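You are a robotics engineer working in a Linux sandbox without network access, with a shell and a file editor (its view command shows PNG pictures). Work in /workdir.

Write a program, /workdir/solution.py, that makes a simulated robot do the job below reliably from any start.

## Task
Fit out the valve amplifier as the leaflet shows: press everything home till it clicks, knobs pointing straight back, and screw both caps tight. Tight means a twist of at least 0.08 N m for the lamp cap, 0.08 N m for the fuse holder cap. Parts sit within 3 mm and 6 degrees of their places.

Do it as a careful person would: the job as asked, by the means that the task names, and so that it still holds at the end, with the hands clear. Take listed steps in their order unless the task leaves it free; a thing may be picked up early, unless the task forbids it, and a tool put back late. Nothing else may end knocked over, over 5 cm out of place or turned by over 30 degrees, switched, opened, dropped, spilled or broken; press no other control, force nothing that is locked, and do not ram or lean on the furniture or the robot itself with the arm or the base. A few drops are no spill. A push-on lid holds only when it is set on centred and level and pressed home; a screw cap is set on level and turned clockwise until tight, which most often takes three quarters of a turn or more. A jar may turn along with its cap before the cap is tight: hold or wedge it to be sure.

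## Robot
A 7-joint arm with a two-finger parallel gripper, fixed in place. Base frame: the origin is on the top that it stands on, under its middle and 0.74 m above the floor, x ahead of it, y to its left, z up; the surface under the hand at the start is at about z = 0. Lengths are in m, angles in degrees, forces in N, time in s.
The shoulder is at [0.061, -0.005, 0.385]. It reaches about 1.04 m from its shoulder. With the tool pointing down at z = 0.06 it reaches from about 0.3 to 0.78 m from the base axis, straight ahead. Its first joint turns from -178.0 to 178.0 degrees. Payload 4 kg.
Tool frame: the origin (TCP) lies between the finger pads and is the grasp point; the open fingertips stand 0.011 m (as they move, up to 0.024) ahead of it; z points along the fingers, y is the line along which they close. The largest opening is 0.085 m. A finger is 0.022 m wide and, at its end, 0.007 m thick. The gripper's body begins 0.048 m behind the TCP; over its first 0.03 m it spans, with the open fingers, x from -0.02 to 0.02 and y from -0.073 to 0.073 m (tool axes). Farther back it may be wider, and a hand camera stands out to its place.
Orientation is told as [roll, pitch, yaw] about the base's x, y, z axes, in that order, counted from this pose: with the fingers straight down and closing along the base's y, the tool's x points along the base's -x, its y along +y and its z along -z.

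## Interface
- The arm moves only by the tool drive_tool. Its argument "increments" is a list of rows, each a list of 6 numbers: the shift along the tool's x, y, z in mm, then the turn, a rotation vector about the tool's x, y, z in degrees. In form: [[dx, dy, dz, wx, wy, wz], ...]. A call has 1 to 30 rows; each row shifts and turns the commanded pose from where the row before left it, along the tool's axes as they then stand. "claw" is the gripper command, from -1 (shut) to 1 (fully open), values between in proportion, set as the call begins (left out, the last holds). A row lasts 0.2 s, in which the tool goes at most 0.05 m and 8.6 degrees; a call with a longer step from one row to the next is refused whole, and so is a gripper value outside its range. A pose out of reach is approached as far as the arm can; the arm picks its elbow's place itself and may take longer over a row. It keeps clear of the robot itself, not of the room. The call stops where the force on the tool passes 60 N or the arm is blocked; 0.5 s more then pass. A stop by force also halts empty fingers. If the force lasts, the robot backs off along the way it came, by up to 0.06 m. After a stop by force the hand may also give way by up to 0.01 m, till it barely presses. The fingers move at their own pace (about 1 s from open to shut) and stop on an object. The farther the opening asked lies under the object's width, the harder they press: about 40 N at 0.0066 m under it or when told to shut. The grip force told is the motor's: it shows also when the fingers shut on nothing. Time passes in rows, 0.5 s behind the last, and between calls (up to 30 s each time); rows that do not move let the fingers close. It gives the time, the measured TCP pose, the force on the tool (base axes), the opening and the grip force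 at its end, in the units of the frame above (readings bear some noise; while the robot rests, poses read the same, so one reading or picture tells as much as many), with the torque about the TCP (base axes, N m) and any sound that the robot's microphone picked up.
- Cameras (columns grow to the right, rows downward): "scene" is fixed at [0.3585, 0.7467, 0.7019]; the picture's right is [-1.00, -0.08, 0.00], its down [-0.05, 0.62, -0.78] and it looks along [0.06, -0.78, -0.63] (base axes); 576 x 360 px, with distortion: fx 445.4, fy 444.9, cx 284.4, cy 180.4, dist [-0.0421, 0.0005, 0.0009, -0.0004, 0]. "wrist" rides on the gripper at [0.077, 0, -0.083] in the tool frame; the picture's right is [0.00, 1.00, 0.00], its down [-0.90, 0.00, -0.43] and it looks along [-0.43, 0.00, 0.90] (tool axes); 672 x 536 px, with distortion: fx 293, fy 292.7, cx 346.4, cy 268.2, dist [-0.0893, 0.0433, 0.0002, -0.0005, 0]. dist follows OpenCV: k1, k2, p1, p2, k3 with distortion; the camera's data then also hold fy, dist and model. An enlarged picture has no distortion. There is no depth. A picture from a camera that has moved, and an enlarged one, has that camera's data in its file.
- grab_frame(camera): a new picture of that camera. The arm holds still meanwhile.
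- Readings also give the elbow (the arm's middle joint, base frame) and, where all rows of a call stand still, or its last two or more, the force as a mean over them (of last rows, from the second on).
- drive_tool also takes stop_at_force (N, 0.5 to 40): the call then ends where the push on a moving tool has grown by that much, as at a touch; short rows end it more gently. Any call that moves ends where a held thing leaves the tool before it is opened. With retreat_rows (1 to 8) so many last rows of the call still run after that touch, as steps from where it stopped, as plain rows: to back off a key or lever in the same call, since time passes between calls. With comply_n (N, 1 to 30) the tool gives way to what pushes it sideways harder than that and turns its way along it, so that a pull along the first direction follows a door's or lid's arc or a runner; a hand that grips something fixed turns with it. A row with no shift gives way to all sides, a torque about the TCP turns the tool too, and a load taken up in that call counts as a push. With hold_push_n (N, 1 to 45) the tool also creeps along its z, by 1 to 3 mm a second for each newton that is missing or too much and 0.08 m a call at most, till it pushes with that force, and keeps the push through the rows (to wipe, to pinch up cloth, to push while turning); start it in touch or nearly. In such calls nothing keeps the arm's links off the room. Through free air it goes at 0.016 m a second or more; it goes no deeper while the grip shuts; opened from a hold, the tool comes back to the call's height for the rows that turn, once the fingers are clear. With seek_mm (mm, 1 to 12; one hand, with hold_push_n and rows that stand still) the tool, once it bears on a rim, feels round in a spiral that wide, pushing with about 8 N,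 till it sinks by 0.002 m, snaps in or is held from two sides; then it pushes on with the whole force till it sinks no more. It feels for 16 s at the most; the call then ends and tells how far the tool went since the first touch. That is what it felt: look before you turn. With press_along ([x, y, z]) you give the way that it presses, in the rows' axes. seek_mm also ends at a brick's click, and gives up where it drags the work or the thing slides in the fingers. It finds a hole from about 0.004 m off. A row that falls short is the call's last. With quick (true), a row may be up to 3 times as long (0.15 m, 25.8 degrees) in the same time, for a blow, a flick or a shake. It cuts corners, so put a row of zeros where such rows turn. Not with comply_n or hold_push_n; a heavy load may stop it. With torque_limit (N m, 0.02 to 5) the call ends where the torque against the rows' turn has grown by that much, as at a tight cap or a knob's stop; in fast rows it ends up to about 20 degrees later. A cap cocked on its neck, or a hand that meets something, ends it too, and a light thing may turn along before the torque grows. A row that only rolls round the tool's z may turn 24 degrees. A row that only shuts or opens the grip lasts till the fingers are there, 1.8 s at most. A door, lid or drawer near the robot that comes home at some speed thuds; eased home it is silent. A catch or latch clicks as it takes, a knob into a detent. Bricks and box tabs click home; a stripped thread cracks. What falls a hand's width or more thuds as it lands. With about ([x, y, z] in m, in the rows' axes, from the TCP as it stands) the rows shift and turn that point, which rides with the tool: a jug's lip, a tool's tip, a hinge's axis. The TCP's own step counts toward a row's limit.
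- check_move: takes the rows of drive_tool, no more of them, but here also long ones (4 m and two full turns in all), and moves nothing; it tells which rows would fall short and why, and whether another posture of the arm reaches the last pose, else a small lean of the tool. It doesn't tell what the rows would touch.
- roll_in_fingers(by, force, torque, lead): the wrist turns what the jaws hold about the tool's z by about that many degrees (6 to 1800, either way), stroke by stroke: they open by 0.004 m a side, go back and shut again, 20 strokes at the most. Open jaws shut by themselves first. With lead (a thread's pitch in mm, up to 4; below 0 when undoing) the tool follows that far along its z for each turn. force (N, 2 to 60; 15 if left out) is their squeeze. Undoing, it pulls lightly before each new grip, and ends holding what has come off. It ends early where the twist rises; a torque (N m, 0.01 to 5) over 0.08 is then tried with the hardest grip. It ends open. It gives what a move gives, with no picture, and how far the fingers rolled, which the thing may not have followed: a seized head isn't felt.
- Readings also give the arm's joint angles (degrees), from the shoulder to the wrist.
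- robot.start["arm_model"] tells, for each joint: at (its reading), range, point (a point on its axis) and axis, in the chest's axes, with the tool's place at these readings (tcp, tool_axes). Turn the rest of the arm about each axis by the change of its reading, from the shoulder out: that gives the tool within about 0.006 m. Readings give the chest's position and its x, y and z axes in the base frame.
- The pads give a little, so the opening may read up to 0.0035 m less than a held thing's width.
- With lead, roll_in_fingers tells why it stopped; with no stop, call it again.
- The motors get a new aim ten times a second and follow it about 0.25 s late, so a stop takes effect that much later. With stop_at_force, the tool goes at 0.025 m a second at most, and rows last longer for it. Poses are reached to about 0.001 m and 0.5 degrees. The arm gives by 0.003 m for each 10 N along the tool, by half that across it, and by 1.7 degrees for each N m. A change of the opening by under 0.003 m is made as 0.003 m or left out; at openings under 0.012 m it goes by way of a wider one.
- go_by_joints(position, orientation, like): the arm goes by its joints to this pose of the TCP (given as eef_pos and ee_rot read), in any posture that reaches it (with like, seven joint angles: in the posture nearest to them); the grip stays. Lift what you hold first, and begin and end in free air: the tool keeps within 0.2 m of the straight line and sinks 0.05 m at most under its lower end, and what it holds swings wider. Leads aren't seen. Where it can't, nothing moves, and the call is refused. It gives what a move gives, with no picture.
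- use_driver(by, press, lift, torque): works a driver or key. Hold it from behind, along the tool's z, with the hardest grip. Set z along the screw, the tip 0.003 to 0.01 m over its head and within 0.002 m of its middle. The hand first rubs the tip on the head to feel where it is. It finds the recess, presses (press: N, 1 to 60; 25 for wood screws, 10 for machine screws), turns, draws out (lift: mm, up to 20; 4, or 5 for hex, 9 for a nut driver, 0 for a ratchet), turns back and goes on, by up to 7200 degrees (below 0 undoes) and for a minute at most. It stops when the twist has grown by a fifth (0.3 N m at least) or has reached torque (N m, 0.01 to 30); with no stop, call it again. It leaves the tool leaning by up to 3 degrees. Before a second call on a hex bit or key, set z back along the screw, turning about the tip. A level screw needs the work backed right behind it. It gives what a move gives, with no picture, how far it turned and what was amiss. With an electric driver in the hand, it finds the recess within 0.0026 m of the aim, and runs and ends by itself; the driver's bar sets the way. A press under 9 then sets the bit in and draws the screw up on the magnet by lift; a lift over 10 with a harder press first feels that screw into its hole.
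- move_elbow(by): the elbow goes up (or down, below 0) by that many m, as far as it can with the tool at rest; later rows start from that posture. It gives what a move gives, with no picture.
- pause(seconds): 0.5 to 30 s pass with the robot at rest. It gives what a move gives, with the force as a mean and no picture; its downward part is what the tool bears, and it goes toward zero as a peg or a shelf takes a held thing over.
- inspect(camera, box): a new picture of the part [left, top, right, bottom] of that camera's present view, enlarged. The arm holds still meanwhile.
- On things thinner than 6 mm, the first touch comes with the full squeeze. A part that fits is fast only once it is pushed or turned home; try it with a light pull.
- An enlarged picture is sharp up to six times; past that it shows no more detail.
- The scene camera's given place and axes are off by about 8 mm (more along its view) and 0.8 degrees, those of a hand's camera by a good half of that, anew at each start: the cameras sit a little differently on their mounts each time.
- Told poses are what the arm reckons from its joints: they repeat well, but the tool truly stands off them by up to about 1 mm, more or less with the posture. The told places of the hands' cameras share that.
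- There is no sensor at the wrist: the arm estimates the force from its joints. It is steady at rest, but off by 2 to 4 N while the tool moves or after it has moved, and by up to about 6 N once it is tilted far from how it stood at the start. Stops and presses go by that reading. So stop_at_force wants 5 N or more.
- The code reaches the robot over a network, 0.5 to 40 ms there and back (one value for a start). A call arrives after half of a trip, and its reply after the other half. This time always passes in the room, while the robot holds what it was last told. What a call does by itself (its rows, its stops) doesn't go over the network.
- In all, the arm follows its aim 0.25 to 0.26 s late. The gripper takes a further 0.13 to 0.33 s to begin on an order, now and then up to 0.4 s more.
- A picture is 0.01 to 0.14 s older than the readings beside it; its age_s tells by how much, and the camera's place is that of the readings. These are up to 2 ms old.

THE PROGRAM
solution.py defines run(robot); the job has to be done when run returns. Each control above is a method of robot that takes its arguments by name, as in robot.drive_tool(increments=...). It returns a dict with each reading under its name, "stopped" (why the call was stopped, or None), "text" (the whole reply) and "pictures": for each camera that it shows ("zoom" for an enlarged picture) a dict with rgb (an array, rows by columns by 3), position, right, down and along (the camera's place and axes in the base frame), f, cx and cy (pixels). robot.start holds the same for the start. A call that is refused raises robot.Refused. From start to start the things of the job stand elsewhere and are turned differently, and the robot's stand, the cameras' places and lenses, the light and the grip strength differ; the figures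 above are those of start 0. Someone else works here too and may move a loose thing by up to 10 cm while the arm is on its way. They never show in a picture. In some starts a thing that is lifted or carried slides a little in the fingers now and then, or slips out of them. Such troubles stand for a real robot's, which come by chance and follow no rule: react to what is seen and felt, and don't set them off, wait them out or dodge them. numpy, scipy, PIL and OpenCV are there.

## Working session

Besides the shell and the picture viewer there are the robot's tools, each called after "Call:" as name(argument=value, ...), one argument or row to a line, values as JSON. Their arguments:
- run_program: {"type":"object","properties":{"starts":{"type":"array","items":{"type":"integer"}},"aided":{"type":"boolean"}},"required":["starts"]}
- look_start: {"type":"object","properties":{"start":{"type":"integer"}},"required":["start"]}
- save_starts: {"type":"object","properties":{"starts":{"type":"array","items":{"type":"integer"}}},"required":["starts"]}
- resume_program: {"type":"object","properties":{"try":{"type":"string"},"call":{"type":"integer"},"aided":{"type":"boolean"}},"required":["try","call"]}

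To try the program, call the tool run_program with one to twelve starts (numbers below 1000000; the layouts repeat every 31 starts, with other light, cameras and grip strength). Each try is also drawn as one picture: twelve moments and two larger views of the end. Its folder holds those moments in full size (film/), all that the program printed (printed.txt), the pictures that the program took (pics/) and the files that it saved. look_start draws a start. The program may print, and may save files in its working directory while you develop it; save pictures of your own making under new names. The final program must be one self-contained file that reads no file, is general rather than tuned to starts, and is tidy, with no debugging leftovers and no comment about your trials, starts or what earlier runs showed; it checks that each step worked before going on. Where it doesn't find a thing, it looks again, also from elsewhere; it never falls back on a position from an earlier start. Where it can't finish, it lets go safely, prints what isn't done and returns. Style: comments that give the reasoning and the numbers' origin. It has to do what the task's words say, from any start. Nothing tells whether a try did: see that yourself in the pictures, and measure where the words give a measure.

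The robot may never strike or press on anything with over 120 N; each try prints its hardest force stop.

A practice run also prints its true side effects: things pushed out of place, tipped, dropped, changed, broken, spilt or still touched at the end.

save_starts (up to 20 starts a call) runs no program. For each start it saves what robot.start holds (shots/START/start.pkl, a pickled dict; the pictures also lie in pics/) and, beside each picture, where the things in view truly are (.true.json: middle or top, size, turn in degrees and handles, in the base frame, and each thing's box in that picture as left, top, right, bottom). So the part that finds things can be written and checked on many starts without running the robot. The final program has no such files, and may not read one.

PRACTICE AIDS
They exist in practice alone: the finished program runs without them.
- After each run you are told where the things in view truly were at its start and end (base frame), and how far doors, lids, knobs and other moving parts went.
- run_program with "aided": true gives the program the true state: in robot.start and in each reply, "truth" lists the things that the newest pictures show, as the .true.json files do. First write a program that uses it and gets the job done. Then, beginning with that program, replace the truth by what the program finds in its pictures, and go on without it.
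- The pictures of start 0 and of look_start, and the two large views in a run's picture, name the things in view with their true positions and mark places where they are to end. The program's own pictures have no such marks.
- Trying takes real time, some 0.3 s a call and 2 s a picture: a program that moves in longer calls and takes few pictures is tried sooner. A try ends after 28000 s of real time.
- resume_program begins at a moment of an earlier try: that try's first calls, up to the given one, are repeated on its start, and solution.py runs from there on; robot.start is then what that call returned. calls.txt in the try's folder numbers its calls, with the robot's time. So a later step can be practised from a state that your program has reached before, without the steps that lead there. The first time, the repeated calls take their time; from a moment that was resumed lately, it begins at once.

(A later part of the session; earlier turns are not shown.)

```bash
cd /workdir; cat src/70_survey.py src/90_job.py
```

```text
# --------------------------------------------------------------------------------------
# Surveying the bench
# --------------------------------------------------------------------------------------

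CALIBRATED, FIXTURE_SEEN = 0.55, 0.42  # shares of edges that tell a true fit from a chance one
CLOSE_RADIUS = 0.125  # of the ball that a close-up of an area takes in: a whole tray
# Large parts are sought first, so that they are not taken for small ones.
SEARCH_ORDER = (RECTIFIER, POWER, SHIELD, PREAMP, LAMP_CAP, KNOB, FUSE_CAP, BULB, FUSE)


class Surveyor:
    """Keeps the bench's record true to what the wrist camera sees."""

    def __init__(self, mover):
        self.mover, self.arm, self.bench = mover, mover.arm, mover.bench

    def find_chassis(self):
        """Finds the chassis from high up, calibrates the camera on it, and finds the leaflet."""
        bench = self.bench
        for side in (15, 55, -25, 95, -65):
            middle = SHOULDER * [1, 1, 0] + 0.3 * heading(side)
            with contextlib.suppress(Trouble):
                self.mover.look(middle, 0.62, slanted(5, side), dips=[-12])
            overview = self.arm.picture()
            pose, support = search_fixture([overview], CHASSIS, Plan(middle, 0.45, 3 * MM), bench.level)
            if support > FIXTURE_SEEN:
                bench.move(CHASSIS, pose)
                if pictures := self.calibrate():
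                    bench.leaflet = search_leaflet([overview] + pictures, bench.row()) or bench.leaflet
                    return
        raise Trouble("the chassis was not found")

    def calibrate(self):
        """Rolling the tool shows the camera's offset across it, leaning shows the offset along it.
        Gives the pictures taken, or None if they don't agree."""
        bench, row, pictures = self.bench, self.bench.row(), []
        for along, slant, side, roll in ((-60, 30, 180, -100), (0, 10, 0, -100), (60, 30, 0, 0),
                                         (0, 22, -90, 0), (-60, 30, 180, 100), (60, 25, 0, 100)):
            point = row.place(np.array([along, -15, CHASSIS.top]) * MM)
            sides = row.yaw + side + np.array([0, -30, 30, -60, 60])
            spins = bearing(point - SHOULDER) + 180 + roll + np.array([0, -20, 20, -40, 40])
            with contextlib.suppress(Trouble):
                self.mover.look(point, 0.28, slanted(slant, sides), spins)
                pictures.append(self.arm.picture())
        if len(pictures) < 4:
            return None
        mount_error, pose, support = calibrate(pictures, bench.poses[CHASSIS], bench.part_solids())
        if support < CALIBRATED:
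            return None
        bench.move(CHASSIS, pose)
        bench.level = pose.pos[2]
        plate = np.vstack([picture.colours(CHASSIS.face(pose)) for picture in pictures])
        self.arm.calibration.mount_error = mount_error
        self.arm.calibration.plate_rgb = tuple(np.median(plate, 0))
        return pictures

    def views(self, point, radius, distance, slant, bearings, wide=True):
        """Wide pictures and close-ups of the ball about a point, from each of the bearings."""
        wides, closes = [], []
        for side in bearings:
            try:
                self.mover.look(point, distance, slanted(slant, side + np.array([0, -20, 20])))
            except Dropped:
                raise
            except Trouble:
                continue
            wides += [self.arm.picture()] if wide else []
            closes.append(self.arm.close_up(point, radius))
        return wides, closes

    def missing(self):
        """How many parts of each kind are not accounted for."""
        known = self.bench.parts + [self.mover.load] * bool(self.mover.load)
        return (collections.Counter(seat.kind for seat in SEATS)
                - collections.Counter(part.kind for part in known))

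    def places(self):
        """Where to look for things: beside the chassis's ends, on it, and then all around it."""
        for fixture, x in ((RACK, -0.32), (TRAY, 0.32)):
            yield self.bench.poses[fixture].pos if fixture in self.bench.poses else self.bench.row().place([x, 0, 0])
        for x, y in ((0, 0), (0.5, -0.1), (-0.5, -0.1), (0.3, -0.22), (-0.3, -0.22), (0.3, 0.25), (-0.3, 0.25)):
            point = self.bench.row().place([x, y, 0])
            out = (point - SHOULDER) * [1, 1, 0]
            yield point + unit(out) * max(0, 0.25 - norm(out))  # nearer, the arm hides too much

    def search(self, first=None, needed=None, side=45):
        """Looks at one area after another till a part of the needed kind is known, or all parts."""
        areas = []
        for point in itertools.chain([] if first is None else [first], self.places()):
            if areas and (not self.missing() or self.bench.loose(needed)):
                break
            if all(norm((point - plan.middle)[:2]) > 0.05 for _, plan in areas):
                areas += self.study(point, side)
            if RACK in self.bench.poses and TRAY in self.bench.poses:
                self.find_strays([area for area in areas if area[0]])
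                areas = [([], plan) for _, plan in areas]

    def study(self, point, side):
        """Looks at an area from four sides, beginning with this one, and checks the fixtures and the
        parts that belong there. Gives a list of the areas looked at: their pictures and their plans."""
        bench = self.bench
        point = np.r_[point[:2], bench.level + 0.015]
        wide, close = self.views(point, CLOSE_RADIUS, 0.31, 19, bench.row().yaw + side + np.arange(0, 360, 90))
        plan = Plan(point, 0.26, 2 * MM)
        if len(wide) < 2:
            return []
        moved = [fixture for fixture in (CHASSIS, RACK, TRAY) if self.locate(fixture, plan, wide, close)]
        for part in [part for part in bench.parts if not part.seat]:
            pictures = sharpest(close, part.middle)
            if len(pictures) > 2 and not self.confirm(part, pictures, lean=2):
                bench.parts.remove(part)
        for fixture in (RACK, TRAY):
            if fixture in bench.poses and norm((bench.poses[fixture].pos - point)[:2]) < 0.05:
                self.check_store(fixture, close)
        areas = [(wide + close, plan)]
        for fixture in moved:
            if norm((bench.poses[fixture].pos - point)[:2]) >= 0.05:
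                areas += self.study(bench.poses[fixture].pos, side)
        return areas

    def locate(self, fixture, plan, wide, close):
        """Updates a fixture's pose if the pictures should show it. Tells whether it is newly there."""
        bench, old = self.bench, self.bench.poses.get(fixture)
        if old and norm((old.pos - plan.middle)[:2]) > 0.12 + max(fixture.size) / 2 * MM:
            return False
        others = [solid for other, pose in bench.poses.items() if other is not fixture
                  for solid in other.solids(pose)] + bench.part_solids()
        pose, support = fit_fixture(wide, fixture, old, others) if old else (None, 0)
        anew = support < FIXTURE_SEEN or face_share(wide, fixture, pose) < 0.4
        if anew:
            pose, support = search_fixture(wide, fixture, plan, bench.level, others)
            if support < FIXTURE_SEEN:
                if fixture is CHASSIS:
                    self.find_chassis()
                return False
            if old and abs(wrap(pose.yaw - old.yaw)) > 90:  # the outline is alike both ways round
                pose = pose @ HALF_TURN
        if norm((pose.pos - plan.middle)[:2]) < 0.05:
            pose = fit_fixture(close, fixture, pose, others, shift=1)[0]
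        bench.move(fixture, pose)
        return anew

    def check_store(self, fixture, pictures):
        """Looks for missing parts where they are kept. On first sight these also show which way
        round the fixture stands."""
        bench, trials = self.bench, []
        first_sight = not any(part.kind is seat.kind for part in bench.parts
                              for seat in STORES if seat.fixture is fixture)
        for pose in [bench.poses[fixture], bench.poses[fixture] @ HALF_TURN][:1 + first_sight]:
            bench.poses[fixture] = pose
            seats = [seat for seat in STORES
                     if seat.fixture is fixture and self.missing()[seat.kind] and bench.vacant(seat)]
            # Parts lean a little in their holes, the slimmer the more.
            trials.append((pose, [fit_part(pictures, seat.kind, bench.place(seat, seat.home), bench.things(),
                                           lean=0.3 + (seat.mouth - seat.home) / seat.kind.radius)
                                  for seat in seats]))
        bench.poses[fixture], sightings = max(trials, key=lambda trial: sum(s.score for s in trial[1]))
        for sighting in sorted(sightings, key=lambda s: -s.score):
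            if sighting.score > PART_SEEN and self.missing()[sighting.part.kind]:
                bench.parts.append(sighting.part)
                self.read_pointer(sighting.part, pictures)

    def find_strays(self, areas):
        """Finds missing parts anywhere in the areas, then notes what else lies there."""
        bench = self.bench
        for kind in SEARCH_ORDER:
            if not self.missing()[kind]:
                continue
            sightings = [s for area in areas for s in TintMap(*area, bench).sightings(kind)]
            for sighting in sorted(sightings, key=lambda s: -s.score)[:self.missing()[kind] + 2]:
                taken = distance_to(bench.part_solids(), sighting.part.middle) < 0
                if self.missing()[kind] and sighting.score > PART_SEEN / 2 and not taken:
                    self.examine(sighting.part)
        for pictures, plan in areas:
            tint_map = TintMap(pictures, plan, bench)
            bench.clutter = [old for old in bench.clutter if norm(old.plan.middle - plan.middle) > 0.1]
            bench.clutter.append(Clutter(tint_map))
            bench.bare |= tint_map.bare()

    def close_views(self, part):
        """Close-ups of a part toward both its ends and from its side, or else from higher up,
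        till three show it clear of the cloth."""
        along = bearing(part.pose.axis) if part.lying else self.bench.row().yaw
        pictures, hull = [], part.pose.place(part.kind.hull)
        for slant, side in ((35, 0), (35, 90), (35, 180), (35, 270), (16, 290), (16, 160), (16, 70), (16, 0)):
            if sum(picture.veiled(hull).mean() < 0.3 for picture in pictures) < 3:
                pictures += self.views(part.middle, 0.02 + part.kind.length / 2 * MM, 0.29 - slant * MM,
                                       slant, [along + side], wide=False)[1]
        return pictures

    def examine(self, part):
        """Takes close looks at what may be a part, and notes it if it is one."""
        pictures = self.close_views(part)
        sighting = fit_either_way(pictures, part.kind, part.pose, self.bench, self.bench.things(), (0, -4, 4))
        if sighting.sure and len(pictures) > 1:
            part, others = sighting.part, self.bench.things()
            if part.kind.hole:
                part.pose = max(part.pose, end_for_end(part.kind, part.pose),
                                key=lambda pose: hole_shown(pictures, part.kind, pose, others))
            self.bench.parts.append(part)
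            self.read_pointer(part, pictures)

    def check_seat(self, seat):
        """Notes a part that has got into its seat unseen, as by slipping out of the fingers there."""
        bench = self.bench
        pictures = self.close_views(Part(seat.kind, bench.place(seat, seat.snug)))
        sighting = max((fit_part(pictures, seat.kind, bench.place(seat, height), bench.things(), 1, 1.5, 2)
                        for height in np.arange(seat.home, seat.snug + 8, 3)), key=lambda s: s.score)
        if sighting.sure:
            sighting.part.seat = seat
            bench.parts.append(sighting.part)
            self.read_pointer(sighting.part, pictures)

    def confirm(self, part, pictures, **spreads):
        """Whether the pictures show a known part about where it should be; refines its pose if so."""
        sighting = fit_part(pictures, part.kind, part.pose, self.bench.things(part), **spreads)
        if sighting.sure:
            part.pose = sighting.part.pose
            self.read_pointer(part, pictures)
        return sighting.sure

    def glance(self, part, **spreads):
        """The same from where the hand is or, if something stands in the way, from where nothing does.
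        A part that isn't seen from several sides either is struck from the record."""
        points = part.pose.place(part.kind.hull)
        points, others = points[points[:, 2] > part.middle[2]], self.bench.things(part)
        if in_sight(others, points, (self.arm.tool @ CAMERA_MOUNT).pos).mean() < 0.6:
            ways = np.vstack([slanted(slant, range(0, 360, 30)) for slant in (10, 25)])
            shares = np.array([in_sight(others, points, part.middle + 0.25 * way).mean() for way in ways])
            self.mover.look(part.middle, 0.25, ways[shares > shares.max() - 0.1], dips=[-14])
        picture = self.arm.close_up(part.middle, 0.015 + part.kind.length / 2 * MM)
        if not (self.confirm(part, [picture], **spreads)
                or self.confirm(part, self.close_views(part), shift=3, rise=1, lean=3, swing=8)):
            self.bench.parts.remove(part)
            raise Trouble(f"the {part.kind.name} is not where it should be", part.middle)

    @staticmethod
    def read_pointer(part, pictures):
        if part.kind is KNOB:
            poses = (along_pointer(picture, part.pose) for picture in sharpest(pictures, part.top))
            part.pose = next(filter(None, poses), part.pose)


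# --------------------------------------------------------------------------------------
# The job
# --------------------------------------------------------------------------------------

POINTER_WITHIN = 5.0  # degrees: the task's 6, less the error of measuring


class Job:
    MOST_MOVES = 24  # for one seat, retries included

    def __init__(self, robot):
        self.arm, self.bench = Arm(robot), Bench()
        self.mover, self.planner = Mover(self.arm, self.bench), Planner(self.bench)
        self.surveyor = Surveyor(self.mover)
        self.handler = Handler(self.surveyor, self.planner)
        self.plans = []  # functions that give the goals for the part in the hand, try by try
        self.done = []

    def run(self):
        self.surveyor.find_chassis()
        self.surveyor.search()
        for seat in SEATS:
            self.fill(seat)
            self.done.append(seat)

    def fill(self, seat):
        """Makes one move after another till the seat's part is in it and fast."""
        trouble, self.planner.failed = None, []
        for _ in range(self.MOST_MOVES):
            try:
                if trouble:
                    last, trouble = trouble, None
                    self.recover(last, seat)
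                elif self.mover.load:
                    self.unload()
                elif part := self.bench.occupant(seat):
                    if self.fasten(part):
                        return
                else:
                    self.fetch(seat)
            except Trouble as error:
                print(f"{seat.kind.name}: {error}")
                trouble = error
                if isinstance(error, Dropped):
                    self.mover.load = None
        raise Hopeless(f"gave up on the {seat.kind.name}")

    def recover(self, trouble, seat):
        if not self.mover.load and self.arm.width < 0.06:
            self.mover.rise()
            self.arm.open_to(FULLY_OPEN)
        if self.mover.load:
            self.handler.measure_held()
        if trouble.place is None:
            return
        at_seat = norm((trouble.place - self.bench.place(seat, 0).pos)[:2]) < 0.07
        if at_seat and self.surveyor.missing()[seat.kind] and not self.bench.occupant(seat):
            self.mover.rise()
            self.surveyor.check_seat(seat)
            if self.bench.occupant(seat):
                return
        self.surveyor.search(trouble.place, seat.kind)

    def fetch(self, seat):
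        for side in (45, 0, 22):  # each search looks from other sides
            if not self.bench.loose(seat.kind):
                self.surveyor.search(needed=seat.kind, side=side)
        if not self.bench.loose(seat.kind):
            raise Hopeless(f"no {seat.kind.name} is to be seen")
        transfer = self.planner.next_transfer(seat) or self.planner.clearing_transfer(seat.kind)
        if not transfer:
            raise Trouble(f"the fingers cannot get at the {seat.kind.name}", self.bench.loose(seat.kind)[0].middle)
        if transfer.goals:
            self.handler.pick(transfer)
            self.plans = [lambda: transfer.goals]
            if transfer.goals[0].seat is seat:  # a second try, wherever the chassis may be by then
                self.plans.append(lambda: self.planner.seat_goals(seat))
        else:
            self.handler.drag(transfer)

    def unload(self):
        """Puts the held part where it was meant to go. If that has failed, the part may have been
        misjudged, so it is put down anywhere and examined afresh."""
        if self.plans:
            self.handler.put(self.plans.pop(0)())
        else:
            held = self.handler.held()
            part = self.handler.put(self.planner.standing_goals(held) + self.planner.lying_goals(held))
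            self.bench.parts.remove(part)
            self.surveyor.examine(part)

    def fasten(self, part):
        """Does the next thing that a seated part needs; tells whether it needs no more."""
        seat, handler = part.seat, self.handler
        if seat.kind in CAPS:
            if not handler.screw_tight(part):
                raise Trouble("the cap does not get tight")
        elif seat.snug > seat.home and not part.clicked:
            handler.press_on_top(part)
            if not part.clicked:  # it counts as loose again, so it is taken out and set in anew
                part.seat = None
                raise Trouble(f"the {seat.kind.name} does not click", part.middle)
        else:
            return self.check_pointer(part) if seat.kind is KNOB else True
        part.pose = Pose(self.bench.place(seat, seat.home).pos, part.pose.rot)
        if seat.kind is KNOB or not part.clicked:
            self.surveyor.glance(part, shift=0.5, rise=1)
        return seat.kind in CAPS

    def check_pointer(self, part):
        """A knob that points amiss counts as loose again, so that it is pulled off and put on anew."""
        if abs(wrap(self.bench.place(part.seat, 0).yaw - part.pose.yaw)) > POINTER_WITHIN:
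            part.seat, part.clicked = None, False
        return part.clicked

    def finish(self):
        """Leaves nothing in the hand, and the hand well clear."""
        self.plans = []
        for step in (self.unload, self.handler.put_down_here):
            if self.mover.load:
                with contextlib.suppress(Trouble):
                    step()
        with contextlib.suppress(Trouble):
            self.mover.rise(0.25)
        for seat in SEATS:
            if seat not in self.done:
                print(f"not done: the {seat.kind.name} at {seat.at}")


def run(robot):
    job = Job(robot)
    try:
        job.run()
    except (Trouble, Hopeless) as trouble:
        print(trouble)
    job.finish()
```

```bash
cd /workdir; cat src/80_handling.py
```

```text
# --------------------------------------------------------------------------------------
# Handling parts
# --------------------------------------------------------------------------------------

TOUCH, DRAGGING = 7.0, 6.0  # N; the force reading wanders by up to 4 N while the arm moves
# Parts slide in the fingers from about 35 N on, so harder pushes are made on their tops.
PUSHES_IN_HAND, PUSHES_ON_TOP = (16, 26), (20, 32, 45)
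THREAD_PITCH = 0.75 * MM
TIGHT = 0.1  # N m in three strokes running: the task's 0.08, and half the error of one reading


class Handler:
    """Takes parts, puts them down, presses them home and turns them."""

    def __init__(self, surveyor, planner):
        self.surveyor, self.planner = surveyor, planner
        self.mover, self.arm, self.bench = surveyor.mover, surveyor.arm, surveyor.bench
        self.width = 0.0  # of the part in the hand

    def opening(self, tool, width, part):
        """The widest opening, up to 6 mm a side, that brings the fingers no nearer to other things."""
        widths = width + 2 * np.arange(LEAST_MARGIN, 6.1 * MM, MM)
        tools = tool.shifted(np.zeros((len(widths), 3)))
        gaps = hand_gaps(self.bench.solids(part) + self.bench.clutter, tools, widths, 3 * MM, -np.inf)
        return widths[gaps > gaps[0] - 0.3 * MM].max()

    @staticmethod
    def stand_off(tool, part):
        """From a grip, the way to where the fingers are well over the part; in the pads' plane."""
        closing = tool.rot[:, 1]
        way = unit(UP - closing[2] * closing)
        top = part.pose.place(part.kind.hull)[:, 2].max()
        return way * max(0.04, top + 0.022 - tool.place([0, 0, tip_reach(0)])[2]) / way[2]

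    def approach(self, tool, way):
        """Goes to `way` off a pose of the tool, which counts as failed if the arm can't get there."""
        try:
            self.mover.travel(tool.shifted(way))
        except Trouble:
            self.planner.failed.append(tool)
            raise

    def feel_to(self, tool, way):
        """Comes along `way` to a pose that should be free, ready to stop at a touch."""
        arm = self.arm
        for short, step in ((12, 5), (5, 4), (0, 3)):  # each leg makes up the last one's error
            pose = tool.shifted(short * MM * unit(way))
            if arm.glide(pose, step * MM, stop_at_force=TOUCH) and norm(arm.tool.pos - pose.pos) > 2.5 * MM:
                arm.glide(tool.shifted(way), 0.01)
                self.planner.failed.append(tool)
                raise Trouble("the fingers met something", tool.pos)

    def sound(self, tool, part):
        """A slim part that lies there leaves the fingertips no room for the 1 mm that heights are
        off, so they feel for what it lies on. Corrects the part's height and the hand's."""
        arm, bench, hand = self.arm, self.bench, self.mover.balls()
        ground = bench.all_below((bench.ground(part.middle) - bench.level) / MM)
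        gap = clearance([ground], tool[None], hand)[0]
        if gap > 4.5 * MM or clearance(bench.solids(part), tool.shifted(-UP * gap)[None], hand)[0] < -0.1 * MM:
            return
        arm.glide(tool.shifted(-UP * (gap + 4 * MM)), 1.5 * MM, stop_at_force=TOUCH)
        error = np.clip(arm.tool.pos[2] + gap - tool.pos[2], -2.5 * MM, 2.5 * MM)
        resting = bench.lay_down(part.kind, part.middle, bearing(part.pose.axis))
        rise = Part(part.kind, resting).middle[2] + error - part.middle[2]
        part.pose = part.pose.shifted(UP * rise)
        # A little deeper than planned is surer, but the tips reach out by 0.4 mm as they shut.
        arm.settle(tool.shifted(UP * max(rise - MM, error - gap + 0.4 * MM)))

    def grip(self, tool, width, part):
        """Shuts the fingers on a part, and checks by their opening that they hold it."""
        opening = self.arm.width
        self.arm.open_to(width - 13 * MM)  # the full squeeze, but they cannot snap shut on losing it
        if not -3.5 * MM < self.arm.width - width < 2.5 * MM:  # the pads give by up to 3.5 mm
            self.arm.open_to(opening)
            self.arm.glide(self.arm.tool.shifted(self.stand_off(tool, part)), 0.01)
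            self.planner.failed.append(tool)
            raise Trouble(f"the fingers did not get hold of the {part.kind.name}", part.middle)

    def hover(self, transfer, opening):
        """Goes over a part and checks its place. Gives the tool's pose on it, and the way out."""
        part, before = transfer.part, transfer.part.pose
        tool = before @ transfer.grip
        way = self.stand_off(tool, part)
        self.arm.open_to(opening)
        self.approach(tool, way)
        self.surveyor.glance(part, rise=0.15, lean=0.3, swing=3)
        if norm(part.pose.pos - before.pos) > 3 * MM:
            raise Trouble(f"the {part.kind.name} has shifted")
        if not self.arm.is_at(tool.shifted(way)):
            self.approach(tool, way)
        tool = tool.turned(least_turn(before.axis, part.pose.axis), before.pos)
        return tool.shifted(part.pose.pos - before.pos), way

    def drag(self, transfer):
        """The fingertips grip better than the bench does, so the part goes along with them."""
        arm, part = self.arm, transfer.part
        tool, way = self.hover(transfer, transfer.width)
        self.feel_to(tool.shifted(UP * MM), way)
        arm.push_down(DRAGGING, rest=6)
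        rows = straight_way(arm.tool, arm.tool.shifted(transfer.drag), 0.004)
        arm.push_down(DRAGGING, list(rows), stop_at_force=15)
        arm.glide(arm.tool.shifted(way), 0.01)
        part.pose = part.pose.shifted(transfer.drag)
        self.planner.failed.append(tool)  # in case that it has stayed behind
        self.surveyor.glance(part, shift=3, swing=10)

    def pick(self, transfer):
        arm, part = self.arm, transfer.part
        tool, way = self.hover(transfer, self.opening(part.pose @ transfer.grip, transfer.width, part))
        self.feel_to(tool, way)
        if part.lying:
            self.sound(tool, part)
        self.grip(tool, transfer.width, part)
        self.bench.parts.remove(part)
        self.mover.load, self.width = self.centred(Part(part.kind, arm.tool.inverse() @ part.pose)), transfer.width
        arm.glide(arm.tool.shifted(UP * 0.02), 0.005)
        self.check_held()

    @staticmethod
    def centred(load):
        """The pads draw a part to their middle, and square to them."""
        along = abs(load.pose.axis[1]) > 0.7
        square = load.pose.axis * ([0, 1, 0] if along else [1, 0, 1])
        load.pose = load.pose.turned(least_turn(load.pose.axis, square), load.middle)
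        load.pose = load.pose.shifted(-Y * load.middle[1])
        return load

    def check_held(self):
        if self.arm.width < self.width - 4 * MM:
            raise Dropped("the part slipped out of the fingers", self.arm.tool.pos)

    def measure_held(self):
        """Looks at how the part now sits in the fingers."""
        arm, load = self.arm, self.mover.load
        self.check_held()
        if abs(load.pose.axis[1]) > 0.7:  # held by its ends, which the pads hide
            return
        picture = arm.close_up(arm.tool.place(load.middle), 0.012 + load.kind.length / 2 * MM, 0.5 * MM)
        height = load.pose.local(UP * (tip_reach(self.width) - 5 * MM))[2]
        sighting = fit_held(picture, load, np.clip(height, 0, load.kind.length * MM), self.bench.things())
        part = sighting.part if sighting.sure else self.held()
        self.surveyor.read_pointer(part, [picture])
        load.pose = arm.tool.inverse() @ part.pose

    def aim(self, tool, goal):
        """The pose nearest to this one of the tool that has the held part right at the goal."""
        load = self.mover.load
        if goal.keyed:
            return goal.pose @ load.pose.inverse()
        tool = tool.turned(least_turn((tool @ load.pose).axis, goal.pose.axis), tool.pos)
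        return tool.shifted(goal.pose.pos - (tool @ load.pose).pos)

    def held(self):
        return Part(self.mover.load.kind, self.arm.tool @ self.mover.load.pose)

    def put(self, goals):
        """Brings the held part to the best of the goals, lets go of it there, and gives it."""
        arm = self.arm
        goal, tool = self.planner.placing(self.mover.load, self.width, goals)
        clicks = arm.clicks
        if goal.seat:
            self.insert(goal, tool)
        else:
            self.set_down(goal, tool)
        part = self.held()
        if goal.seat:  # it drops in as far as it goes by itself, or stays where it was pushed
            part.clicked = arm.clicks > clicks
            foot = (part.pose.pos[2] - self.bench.level) / MM
            height = goal.seat.home if part.clicked else np.clip(foot + 1, goal.seat.home, goal.seat.snug)
            upright = part.pose.turned(least_turn(part.pose.axis, UP), part.pose.pos)
            part.pose = Pose(self.bench.place(goal.seat, height).pos, upright.rot)
            part.seat = goal.seat if goal.seat.fixture is CHASSIS else None
        self.release(part)
        return part

    def put_down_here(self):
        """As a last resort, lowers the held part onto whatever is below it."""
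        arm = self.arm
        arm.glide(arm.tool.shifted(UP * (self.bench.level - arm.tool.pos[2])), 0.005, stop_at_force=TOUCH)
        self.release(self.held())

    def release(self, part):
        arm, tool = self.arm, self.arm.tool
        arm.open_to(self.opening(tool, self.width, None))
        self.mover.load = None
        self.bench.parts.append(part)
        arm.glide(tool.shifted(self.stand_off(tool, part)), 0.01)
        if part.kind is KNOB or not part.clicked:  # a click tells more than a picture does
            self.surveyor.glance(part, shift=1.5, rise=1 if part.seat else 0.15, lean=2, swing=6)

    def set_down(self, goal, tool):
        arm = self.arm
        self.approach(tool, UP * 0.025)
        self.measure_held()
        tool = self.aim(tool, goal)
        if not arm.glide(tool.shifted(UP * 5 * MM), 0.005, stop_at_force=TOUCH):
            arm.glide(tool.shifted(-UP * 5 * MM), 0.002, stop_at_force=TOUCH)
        if arm.tool.pos[2] > tool.pos[2] + 5 * MM:
            raise Trouble("something is in the way", goal.pose.pos)

    def refit(self, fixture):
        """Checks a fixture's place from close by, for it is loose. Gives the change in its pose."""
        bench, old, held = self.bench, self.bench.poses[fixture], self.held()
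        picture = self.arm.picture()
        pose, support = fit_fixture([picture], fixture, old, bench.part_solids() + held.kind.solids(held.pose), 1.5)
        if support < 0.75 * FIXTURE_SEEN:
            raise Trouble(f"the {fixture.name} is not where it was", self.arm.tool.pos)
        bench.move(fixture, pose)
        return pose @ old.inverse()

    def insert(self, goal, tool):
        """Lowers the held part into or onto a seat, and pushes it home if it has a click."""
        arm, seat = self.arm, goal.seat
        depth, slim = (goal.pose.pos[2] - self.bench.level) / MM, seat.kind in SLIM

        def aimed(height):
            return self.aim(tool, goal).shifted(UP * (height - depth) * MM)

        def foot():
            return (self.held().pose.pos[2] - self.bench.level) / MM

        def is_in():
            aside = norm((self.held().pose.pos - goal.pose.pos)[:2]) / MM
            needed = seat.mouth - seat.kind.length / 6 if slim else min(seat.snug + 2, seat.mouth - 1)
            return (foot() < needed and aside < 4.5
                    and angle_between(self.held().pose.axis, UP) < 12)

        self.approach(tool, UP * (seat.mouth + 14 - depth) * MM)
        self.measure_held()
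        if seat.fixture is CHASSIS:
            goal = Goal(self.refit(CHASSIS) @ goal.pose, seat=seat)
        # Feeling for the hole would swivel a slim part in the fingers. That is rather set down anew,
        # each time shifted along the pads, the one way in which its place is unsure.
        along_pads = unit(np.cross(tool.rot[:, 1], UP))
        for shift in (0, 0, 1.7, -1.7, 3.4, -3.4) if slim else (0, 0, 0):
            for over in (8, 3):
                arm.glide(aimed(seat.mouth + over).shifted(shift * MM * along_pads), 0.004)
            down = aimed(max(depth, seat.snug) - 0.5).shifted(shift * MM * along_pads)
            arm.glide(down, 0.003, stop_at_force=TOUCH)
            if not is_in() and not slim:
                arm.push_down(10, rest=2, seek_mm=3)
            if is_in() and slim:  # the hand also sinks if the part gives way in the fingers
                self.measure_held()
            if is_in():
                break
            arm.glide(arm.tool.shifted(UP * (seat.mouth + 12 - foot()) * MM), 0.005)
            self.measure_held()
        else:
            raise Trouble(f"the {seat.kind.name} does not go in")
        if goal.keyed:
            self.true_pointer(seat)
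        if depth < seat.snug:
            self.push_till_click(PUSHES_IN_HAND, lambda: foot() < seat.home - 2)

    def true_pointer(self, seat):
        """A knob that has clicked home no longer turns, so it is trued while loose on its shaft."""
        arm, snug = self.arm, self.bench.place(seat, seat.snug)
        for _ in range(3):
            seen = along_pointer(arm.close_up(snug.place([0, 0, 0.01]), 0.02), snug)
            error = wrap(snug.yaw - seen.yaw) if seen else 0.0
            if abs(error) < 1.2:
                break
            arm.glide(arm.tool.turned(about(UP, np.clip(error, -15, 15)), snug.pos))
        self.mover.load.pose = arm.tool.inverse() @ snug

    def push_till_click(self, forces, too_deep):
        arm, clicks = self.arm, self.arm.clicks
        for force in forces:
            arm.push_down(force, rest=4)
            if arm.clicks > clicks or too_deep():
                break
        arm.push_down(3, rest=3)  # the arm is springy: ease off before letting go
        return arm.clicks > clicks

    def press_on_top(self, part):
        """Presses a seated part home with the shut fingertips."""
        arm = self.arm
        tilt, spin = grid([0, 8, -8, 15, -15, 22, -22, 30, -30, 37, -37], SPINS)
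        # On a flat top, a leaning fingertip bears with its lower edge; that goes over the middle.
        aside = 9 * MM * np.sign(tilt) * (part.kind.radii[-1] > 5)
        tools = (Pose(part.top, about(UP, spin) @ POINTING_DOWN @ about(Y, tilt))
                 @ Pose(np.outer(aside, X) - UP * tip_reach(0)))
        cost = self.planner.rate(tools, 0.0, part) + 4 * tilt_cost(tilt)
        if not np.isfinite(cost.min()):
            raise Trouble(f"the fingers cannot reach the top of the {part.kind.name}")
        tool = tools[cost.argmin()]
        arm.open_to(0)
        self.approach(tool, UP * 0.03)
        self.feel_to(tool.shifted(UP * 4 * MM), UP * 0.026)
        sunk = tool.pos[2] - (part.seat.snug - part.seat.home + 3) * MM
        arm.glide(tool.shifted(-UP * 4 * MM), 0.002, stop_at_force=TOUCH)
        part.clicked = self.push_till_click(PUSHES_ON_TOP, lambda: arm.tool.pos[2] < sunk)
        arm.glide(tool.shifted(UP * 0.045), 0.01)

    def screw_tight(self, part):
        """Screws a cap on, stroke by stroke, till the fingers slip on it.

        The tool leans where it must, so each stroke swings it about the cap's axis. The torque
        reading is off by 0.1 N m or so after a move, but steady at rest, so the twist on the cap is
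        what it loses when the fingers open. Slipping pads give 0.2 to 0.4 N m."""
        arm, axis = self.arm, self.bench.place(part.seat, 0).pos
        start, width, sweep = self.planner.stroke(part, 105)
        way = self.stand_off(start, part)
        opening = min(self.opening(start.turned(about(UP, -sweep * share), axis), width, part)
                      for share in (0, 0.5, 1))
        arm.open_to(opening)
        self.approach(start, way)
        self.feel_to(start, way)
        twists, tight = [], False

        def swung(tool, first, last):
            angles = np.linspace(first, last, int(np.ceil(abs(last - first) / 7)) + 1)[1:]
            return [tool.turned(about(UP, -angle), axis) for angle in angles]

        def torque():
            return arm.reading["ft_torque"][2] + np.cross(arm.tool.pos - axis, arm.reading["ft_force"])[2]

        # The threads are some three turns long.
        while not tight and sweep * len(twists) < 6 * 360:
            self.grip(start, width, part)
            if twists:
                arm.follow(swung(start, 0, sweep))
            else:  # pressed down at first, so that the thread takes
                arm.push_down(6, swung(arm.tool, 0, sweep))
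                arm.push_down(2, rest=2)
            gripping = torque()
            arm.open_to(opening)
            twists.append(gripping - torque())
            tight = len(twists) > 2 and min(twists[-3:]) > TIGHT
            if not tight:
                start = start.shifted(-UP * THREAD_PITCH * sweep / 360 * (sweep * len(twists) < 3 * 360))
                arm.follow(swung(start, sweep, 0))
                arm.settle(start, 0.6 * MM)
        arm.glide(arm.tool.shifted(way), 0.01)
        return tight
```

```bash
cd /workdir; cat src/50_arm.py src/55_bench.py src/60_motion.py
```

```text
# --------------------------------------------------------------------------------------
# Driving the arm
# --------------------------------------------------------------------------------------

FULLY_OPEN = 0.085
STILL = [0.0] * 6


class Arm:
    """The robot's controls in terms of poses. All poses are in the frame that the wrist camera's
    told places are in; the tool's readings stand off that by a small constant, which is added."""

    def __init__(self, robot):
        self.robot, self.reading = robot, robot.start
        self.calibration = Calibration()
        self.offset = np.zeros(3)
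        self.offset = (Picture(robot.start["pictures"]["wrist"], self.calibration, FULLY_OPEN).tool.pos
                       - self.tool.pos)
        self.lens = robot.start["pictures"]["wrist"]
        self.clicks = 0

    @property
    def tool(self):
        rot = Rotation.from_euler("xyz", self.reading["ee_rot"], degrees=True).as_matrix()
        return Pose(self.reading["eef_pos"] + self.offset, rot @ POINTING_DOWN)

    @property
    def joints(self):
        return np.array(self.reading["joint angles"], float)

    @property
    def width(self):
        return float(self.reading["width"])

    def is_at(self, pose):
        """Whether a free move has got there, but for what the next one makes up."""
        return norm(self.tool.pos - pose.pos) < 8 * MM and norm(rotvec_of(self.tool.rot.T @ pose.rot)) < 4

    def ask(self, control, **arguments):
        reply = getattr(self.robot, control)(**arguments)
        self.clicks += any(sound in str(reply.get("heard")) for sound in ("snap", "click"))
        return reply

    def call(self, control, **arguments):
        self.reading = self.ask(control, **arguments)
        if "left the tool" in (self.reading["stopped"] or ""):
            raise Dropped("the part slipped out of the fingers", self.tool.pos)
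        return self.reading

    def follow(self, poses, rest=0, **options):
        """Drives through the poses, one row each. Returns why it was stopped, or None.
        Rows count from the measured pose, so whatever the last move left over is made up."""
        steps = [a.inverse() @ b for a, b in zip([self.tool, *poses], poses)]
        rows = [[*map(float, step.pos / MM), *map(float, rotvec_of(step.rot))] for step in steps]
        rows += [STILL] * rest
        for first in range(0, len(rows), 30):
            stopped = self.call("drive_tool", increments=rows[first:first + 30], **options)["stopped"]
            if stopped:
                return stopped
        return None

    def glide(self, goal, step=0.03, **options):
        """Drives straight to a pose in rows of at most `step`."""
        return self.follow(list(straight_way(self.tool, goal, step)), **options)

    def settle(self, goal, within=0.35 * MM):
        """The joints stick and slip by up to 1 mm, so steer out what a move left over."""
        for _ in range(4):
            if norm((goal.pos - self.tool.pos) * [1, 1, 0.5]) < within:
                break
            self.follow([self.tool.toward(goal, 0.8)], rest=1)

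    def set_posture(self, goal, q):
        """Goes to a pose by the joints, which unlike rows also sets the elbow and the wrist.
        Tells whether the arm found a way."""
        angles = Rotation.from_matrix(goal.rot @ POINTING_DOWN).as_euler("xyz", degrees=True)
        try:
            return not self.call("go_by_joints", position=(goal.pos - self.offset).tolist(),
                                 orientation=angles.tolist(), like=q.tolist())["stopped"]
        except self.robot.Refused:
            return False

    def open_to(self, width):
        self.follow([], rest=1, claw=float(np.clip(2 * width / FULLY_OPEN - 1, -1, 1)))

    def push_down(self, force, poses=(), rest=0, **options):
        """Bears straight down with this force, at rest or while following the poses."""
        along = (-UP @ self.tool.rot).tolist()
        return self.follow(poses, rest, hold_push_n=force, press_along=along, **options)

    def picture(self):
        data = self.ask("grab_frame", camera="wrist")["pictures"]["wrist"]
        return Picture(data, self.calibration, self.width)

    def pixels(self, points, tool):
        """Where points lie in the wrist camera's picture at tool poses, distortion aside."""
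        local = (tool @ CAMERA_MOUNT @ self.calibration.mount_error).inverse().place(points)
        xy = local[..., :2] / np.maximum(local[..., 2:], 1e-3)
        return xy * self.lens["f"] + [self.lens["cx"], self.lens["cy"]]

    def close_up(self, point, radius, margin=3 * MM):
        """An enlarged picture of the ball about a point."""
        camera = self.tool @ CAMERA_MOUNT
        rim = point + radius * np.vstack([camera.rot.T[:2], -camera.rot.T[:2]])
        middle = np.array([self.lens["cx"], self.lens["cy"]])
        xy = (self.pixels(rim, self.tool) - middle) / self.lens["f"]
        r2 = np.minimum(dot(xy, xy), 2)[:, None]
        px = middle + self.lens["f"] * xy * (1 + self.lens["dist"][0] * r2 + self.lens["dist"][1] * r2 ** 2)
        size = np.array(self.lens["rgb"].shape[1::-1])
        # Past six times an enlarged picture shows no more detail.
        half = size / 2 * np.clip((np.ptp(px, axis=0) / size).max(), 1 / 6, 0.9)
        middle = np.clip((px.min(0) + px.max(0)) / 2, half, size - half)
        box = np.round(np.r_[middle - half, middle + half]).astype(int).tolist()
        data = self.ask("inspect", camera="wrist", box=box)["pictures"]["zoom"]
        return Picture(data, self.calibration, self.width, margin)


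# --------------------------------------------------------------------------------------
# What is known of the bench
# --------------------------------------------------------------------------------------

# The robot's own foot plate, its column, and the post on the plate.
ROBOT_STAND = [Box(Pose(), (-90, -133, 0), (123, 215, 103)), Rod(Pose(), 60, 0, 62, 0, 460),
               Rod(Pose(), -30, 170, 45, 0, 900)]
SQUARE = 0.03


class Bench:
    def __init__(self):
        self.level = 0.0  # height of the bench top
        self.poses = {}   # of the fixtures found so far
        self.leaflet = None  # its pose, once found
        self.parts = []   # all known parts, but for one in the hand
        self.clutter = []  # solids for whatever else lies about
        self.bare = set()  # the squares of a grid of side SQUARE where the bare bench top was seen

    def row(self):
        """The chassis's frame, turned about if need be so that y points away from the robot."""
        chassis = self.poses[CHASSIS]
        facing = chassis.local(SHOULDER)[1] < 0
        return chassis if facing else chassis @ HALF_TURN

    def leaflet_room(self):
        """The space in which the leaflet may stand, for all that is known so far."""
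        if self.leaflet:
            return leaflet_solid(self.leaflet, 8)
        if CHASSIS in self.poses:
            return Box(self.row() @ Pose([0, 0.11, 0]) @ LEAFLET_FACE, (-370, 0, 0), (370, 150, 320))
        return self.all_below(280)

    def part_solids(self, *without):
        return [solid for part in self.parts if part not in without for solid in part.kind.solids(part.pose)]

    def things(self, *without):
        """The solids of the fixtures and of the parts."""
        return ([solid for fixture, pose in self.poses.items() for solid in fixture.solids(pose)]
                + self.part_solids(*without))

    def solids(self, *without):
        return [self.all_below(0), self.leaflet_room()] + ROBOT_STAND + self.things(*without)

    def all_below(self, height):
        return Box(Pose([0, 0, self.level]), (-2000, -2000, -500), (2000, 2000, height))

    def ground(self, points):
        """The height of the face that something would rest on at these places."""
        height = np.full(np.shape(points)[:-1], self.level)
        for fixture, pose in self.poses.items():
            for box in fixture.slabs(pose):
                over = (np.abs(box.pose.local(points)) <= box.half)[..., :2].all(-1)
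                height = np.where(over, np.maximum(height, box.top), height)
        return height

    def lay_down(self, kind, middle, yaw):
        """The pose in which a part comes to rest on its side, its top toward `yaw`: of all slopes,
        the one that brings its middle lowest. That also covers one that hangs over an edge."""
        heights = np.arange(0.01, kind.length, 0.5)
        along, slopes = (heights - kind.length / 2) * MM, np.arange(-25, 25.1, 0.5)
        needed = self.ground(middle + np.outer(along, heading(yaw))) + kind.radius_at(heights) * MM
        lift = (needed - np.outer(np.tan(np.radians(slopes)), along)).max(1) + 2e-6 * np.abs(slopes)
        rot = about(UP, yaw) @ about(Y, 90 - slopes[lift.argmin()])
        return Pose([*middle[:2], lift.min()], rot) @ Pose([0, 0, -kind.length / 2 * MM])

    def place(self, seat, height):
        """The pose of a part in a seat, its foot at this height (mm) and its x to the back."""
        return self.poses[seat.fixture] @ level_pose(*np.array([*seat.at, height]) * MM, 90.0)

    def loose(self, kind):
        return [part for part in self.parts if part.kind is kind and not part.seat]

    def occupant(self, seat):
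        return next((part for part in self.parts if part.seat is seat), None)

    def vacant(self, seat):
        point = self.place(seat, seat.mouth + 3).pos
        return all(part.kind.shape(part.pose).distance(point) > seat.kind.radius * MM for part in self.parts)

    def move(self, fixture, pose):
        """Notes a fixture's newly measured pose. What is on it has gone along with it."""
        if fixture in self.poses:
            old = self.poses[fixture]
            for part in self.parts:
                if (np.abs(old.local(part.middle)[:2]) < np.array(fixture.size) / 2 * MM).all():
                    part.pose = pose @ old.inverse() @ part.pose
        self.poses[fixture] = pose


# --------------------------------------------------------------------------------------
# Getting about, and looking
# --------------------------------------------------------------------------------------

TRAVEL_GAP = 14 * MM  # fast rows cut corners by some millimetres
# Heights (mm) that are kept above whatever is known: carried parts go low, since they may slip,
# but over a shield on the tray; looks stay over the valves in the rack, known yet or not.
CARRY_FLOOR, LOOK_FLOOR = 62, 100
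HIGH_UP = 0.36  # of the TCP: the whole hand is then above the leaflet


def stacked(poses):
    return Pose(np.concatenate([p.pos.reshape(-1, 3) for p in poses]),
                np.concatenate([p.rot.reshape(-1, 3, 3) for p in poses]))


def straight_way(start, goal, step=0.01):
    rows = max(norm(goal.pos - start.pos) / step, norm(rotvec_of(start.rot.T @ goal.rot)) / 7, 1)
    return start.toward(goal, np.linspace(0, 1, int(np.ceil(rows)) + 1)[1:])


def joint_way(q_start, q_goal):
    """Tool poses, a row apart, that all joints turning evenly would give."""
    fine = tool_pose(np.linspace(q_start, q_goal, 61))
    turned = norm(rotvec_of(np.swapaxes(fine.rot[:-1], 1, 2) @ fine.rot[1:]))
    rows = 60 * max(norm(np.diff(fine.pos, axis=0)).max() / 0.042, turned.max() / 7.5)
    return tool_pose(np.linspace(q_start, q_goal, int(rows) + 2)[1:])


class Mover:
    """Moves the hand, and what it holds, through free air."""

    def __init__(self, arm, bench):
        self.arm, self.bench = arm, bench
        self.load = None  # the part in the hand; its pose is in the tool's frame

    def balls(self):
        hand = hand_balls(round(self.arm.width, 3))
        if self.load is None:
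            return hand
        load = self.load.kind.balls.copy()
        load[..., :3] = self.load.pose.place(load[..., :3])
        return np.concatenate([hand, load])

    def gaps(self, poses, floor=0):
        solids = self.bench.solids() + [self.bench.all_below(floor)]
        return clearance(solids, poses, self.balls(), 2 * TRAVEL_GAP)

    def travel(self, goal, q_goal=None, floor=CARRY_FLOOR):
        """Goes to a pose, in the nearest posture or else in the handiest. An arm that has wound
        itself into a joint's stop is set afresh, high above everything, and tries again from there."""
        arm = self.arm
        for q in (posture(goal, arm.joints)[0] if q_goal is None else q_goal, posture(goal)[0]):
            if self.cross_over(goal, q, floor):
                return
        self.rise(HIGH_UP)
        side = bearing(goal.pos - SHOULDER)
        high = Pose([*(SHOULDER + 0.4 * heading(side))[:2], HIGH_UP], about(UP, side + 180) @ POINTING_DOWN)
        arm.set_posture(high, posture(high)[0])
        if not self.cross_over(goal, posture(goal)[0], floor):
            raise Trouble("the arm did not arrive")

    def cross_over(self, goal, q_goal, floor):
        """Takes the lowest way that is clear: up, across and down. Tells whether it arrived."""
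        arm = self.arm
        widest, way = TRAVEL_GAP / 4, None
        for height in np.arange(min(arm.tool.pos[2], goal.pos[2]), 0.55, 0.03):
            first, last = self.perch(arm.tool, arm.joints, height), self.perch(goal, q_goal, height)
            if first and last:
                across = joint_way(first[1], last[1])
                if (gap := self.gaps(across, floor).min()) > widest + MM:
                    widest, way = gap, (first[0], across, *last)
                if widest > TRAVEL_GAP - MM:
                    break
        if not way:
            return False
        lifted, across, above, q_above = way
        self.drive([*straight_way(arm.tool, lifted, 0.03), *across[:-1], above])
        # Under rows the elbow and the wrist drift; go_by_joints puts them back.
        if np.abs(arm.joints - q_above).max() > 20 or not arm.is_at(above):
            sink = TRAVEL_GAP - self.gaps(joint_way(arm.joints, q_above)).min()
            if sink > 0:
                self.rise(arm.tool.pos[2] + sink + 0.02)
                above = above.shifted(UP * (sink + 0.02))
            arm.set_posture(above, posture(above, q_goal)[0])
        if arm.is_at(above) and not (norm(above.pos - goal.pos) < 1e-6 and arm.is_at(goal)):
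            self.drive(list(straight_way(arm.tool, goal, 0.03)))
        return arm.is_at(goal)

    def perch(self, pose, q, height):
        """A pose over this one and at least this high, with a clear, straight way between the two,
        and its posture; or None. A leaning tool is righted as far as the arm's reach needs."""
        righting = rotvec_of(least_turn(pose.axis, -UP))
        for share in (0, 0.3, 0.6, 1):
            over = Pose([*pose.pos[:2], max(height, pose.pos[2])], turn(share * righting) @ pose.rot)
            q_over, cost = posture(over, q)
            gaps = self.gaps(stacked([pose, straight_way(pose, over, 0.03)]))
            if (np.isfinite(cost) and np.abs(q_over - q).max() < 80
                    and gaps.min() > min(gaps[0], TRAVEL_GAP) - 2 * MM):
                return over, q_over
        return None

    def drive(self, poses):
        if "force" in (self.arm.follow(poses) or ""):
            raise Trouble("the hand met something on its way", self.arm.tool.pos)

    def rise(self, height=0.16):
        """Goes straight up till the TCP is at least this high."""
        tool = self.arm.tool
        if tool.pos[2] < height:
            self.arm.glide(tool.shifted(UP * (height - tool.pos[2])), 0.02)

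    def look(self, point, distance, directions, spins=range(0, 360, 15), dips=(-24, -14, -4)):
        """Brings the camera to the handiest of the given directions from a point, aimed at it.
        `spins` turn the camera about its line of sight. `dips` put the point that many degrees
        below the picture's middle; the fingers begin at +12."""
        directions = unit(np.reshape(directions, (-1, 3)))
        which, spin, dip = grid(range(len(directions)), spins, dips)
        away = directions[which.astype(int)]
        camera = Pose(point + distance * away, frame_along(away) @ about(UP, spin)
                      @ POINTING_DOWN @ about(UP, 90.0) @ about(X, dip))
        tools = camera @ CAMERA_MOUNT.inverse()
        q, cost = posture(tools, self.arm.joints)
        cost = cost + np.where(self.gaps(tools, LOOK_FLOOR) < TRAVEL_GAP + 2 * MM, np.inf, 0)
        best = cost.argmin()
        if not np.isfinite(cost[best]):
            raise Trouble("no place to look from")
        self.travel(tools[best], q[best], LOOK_FLOOR)
        self.arm.call("pause", seconds=0.5)  # a picture is older than its readings


def slanted(slant, bearings):
    """Unit vectors that lean from the upright toward these bearings."""
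    slant = np.radians(slant)
    return np.sin(slant) * heading(np.asarray(bearings, float)) + np.cos(slant) * UP
```

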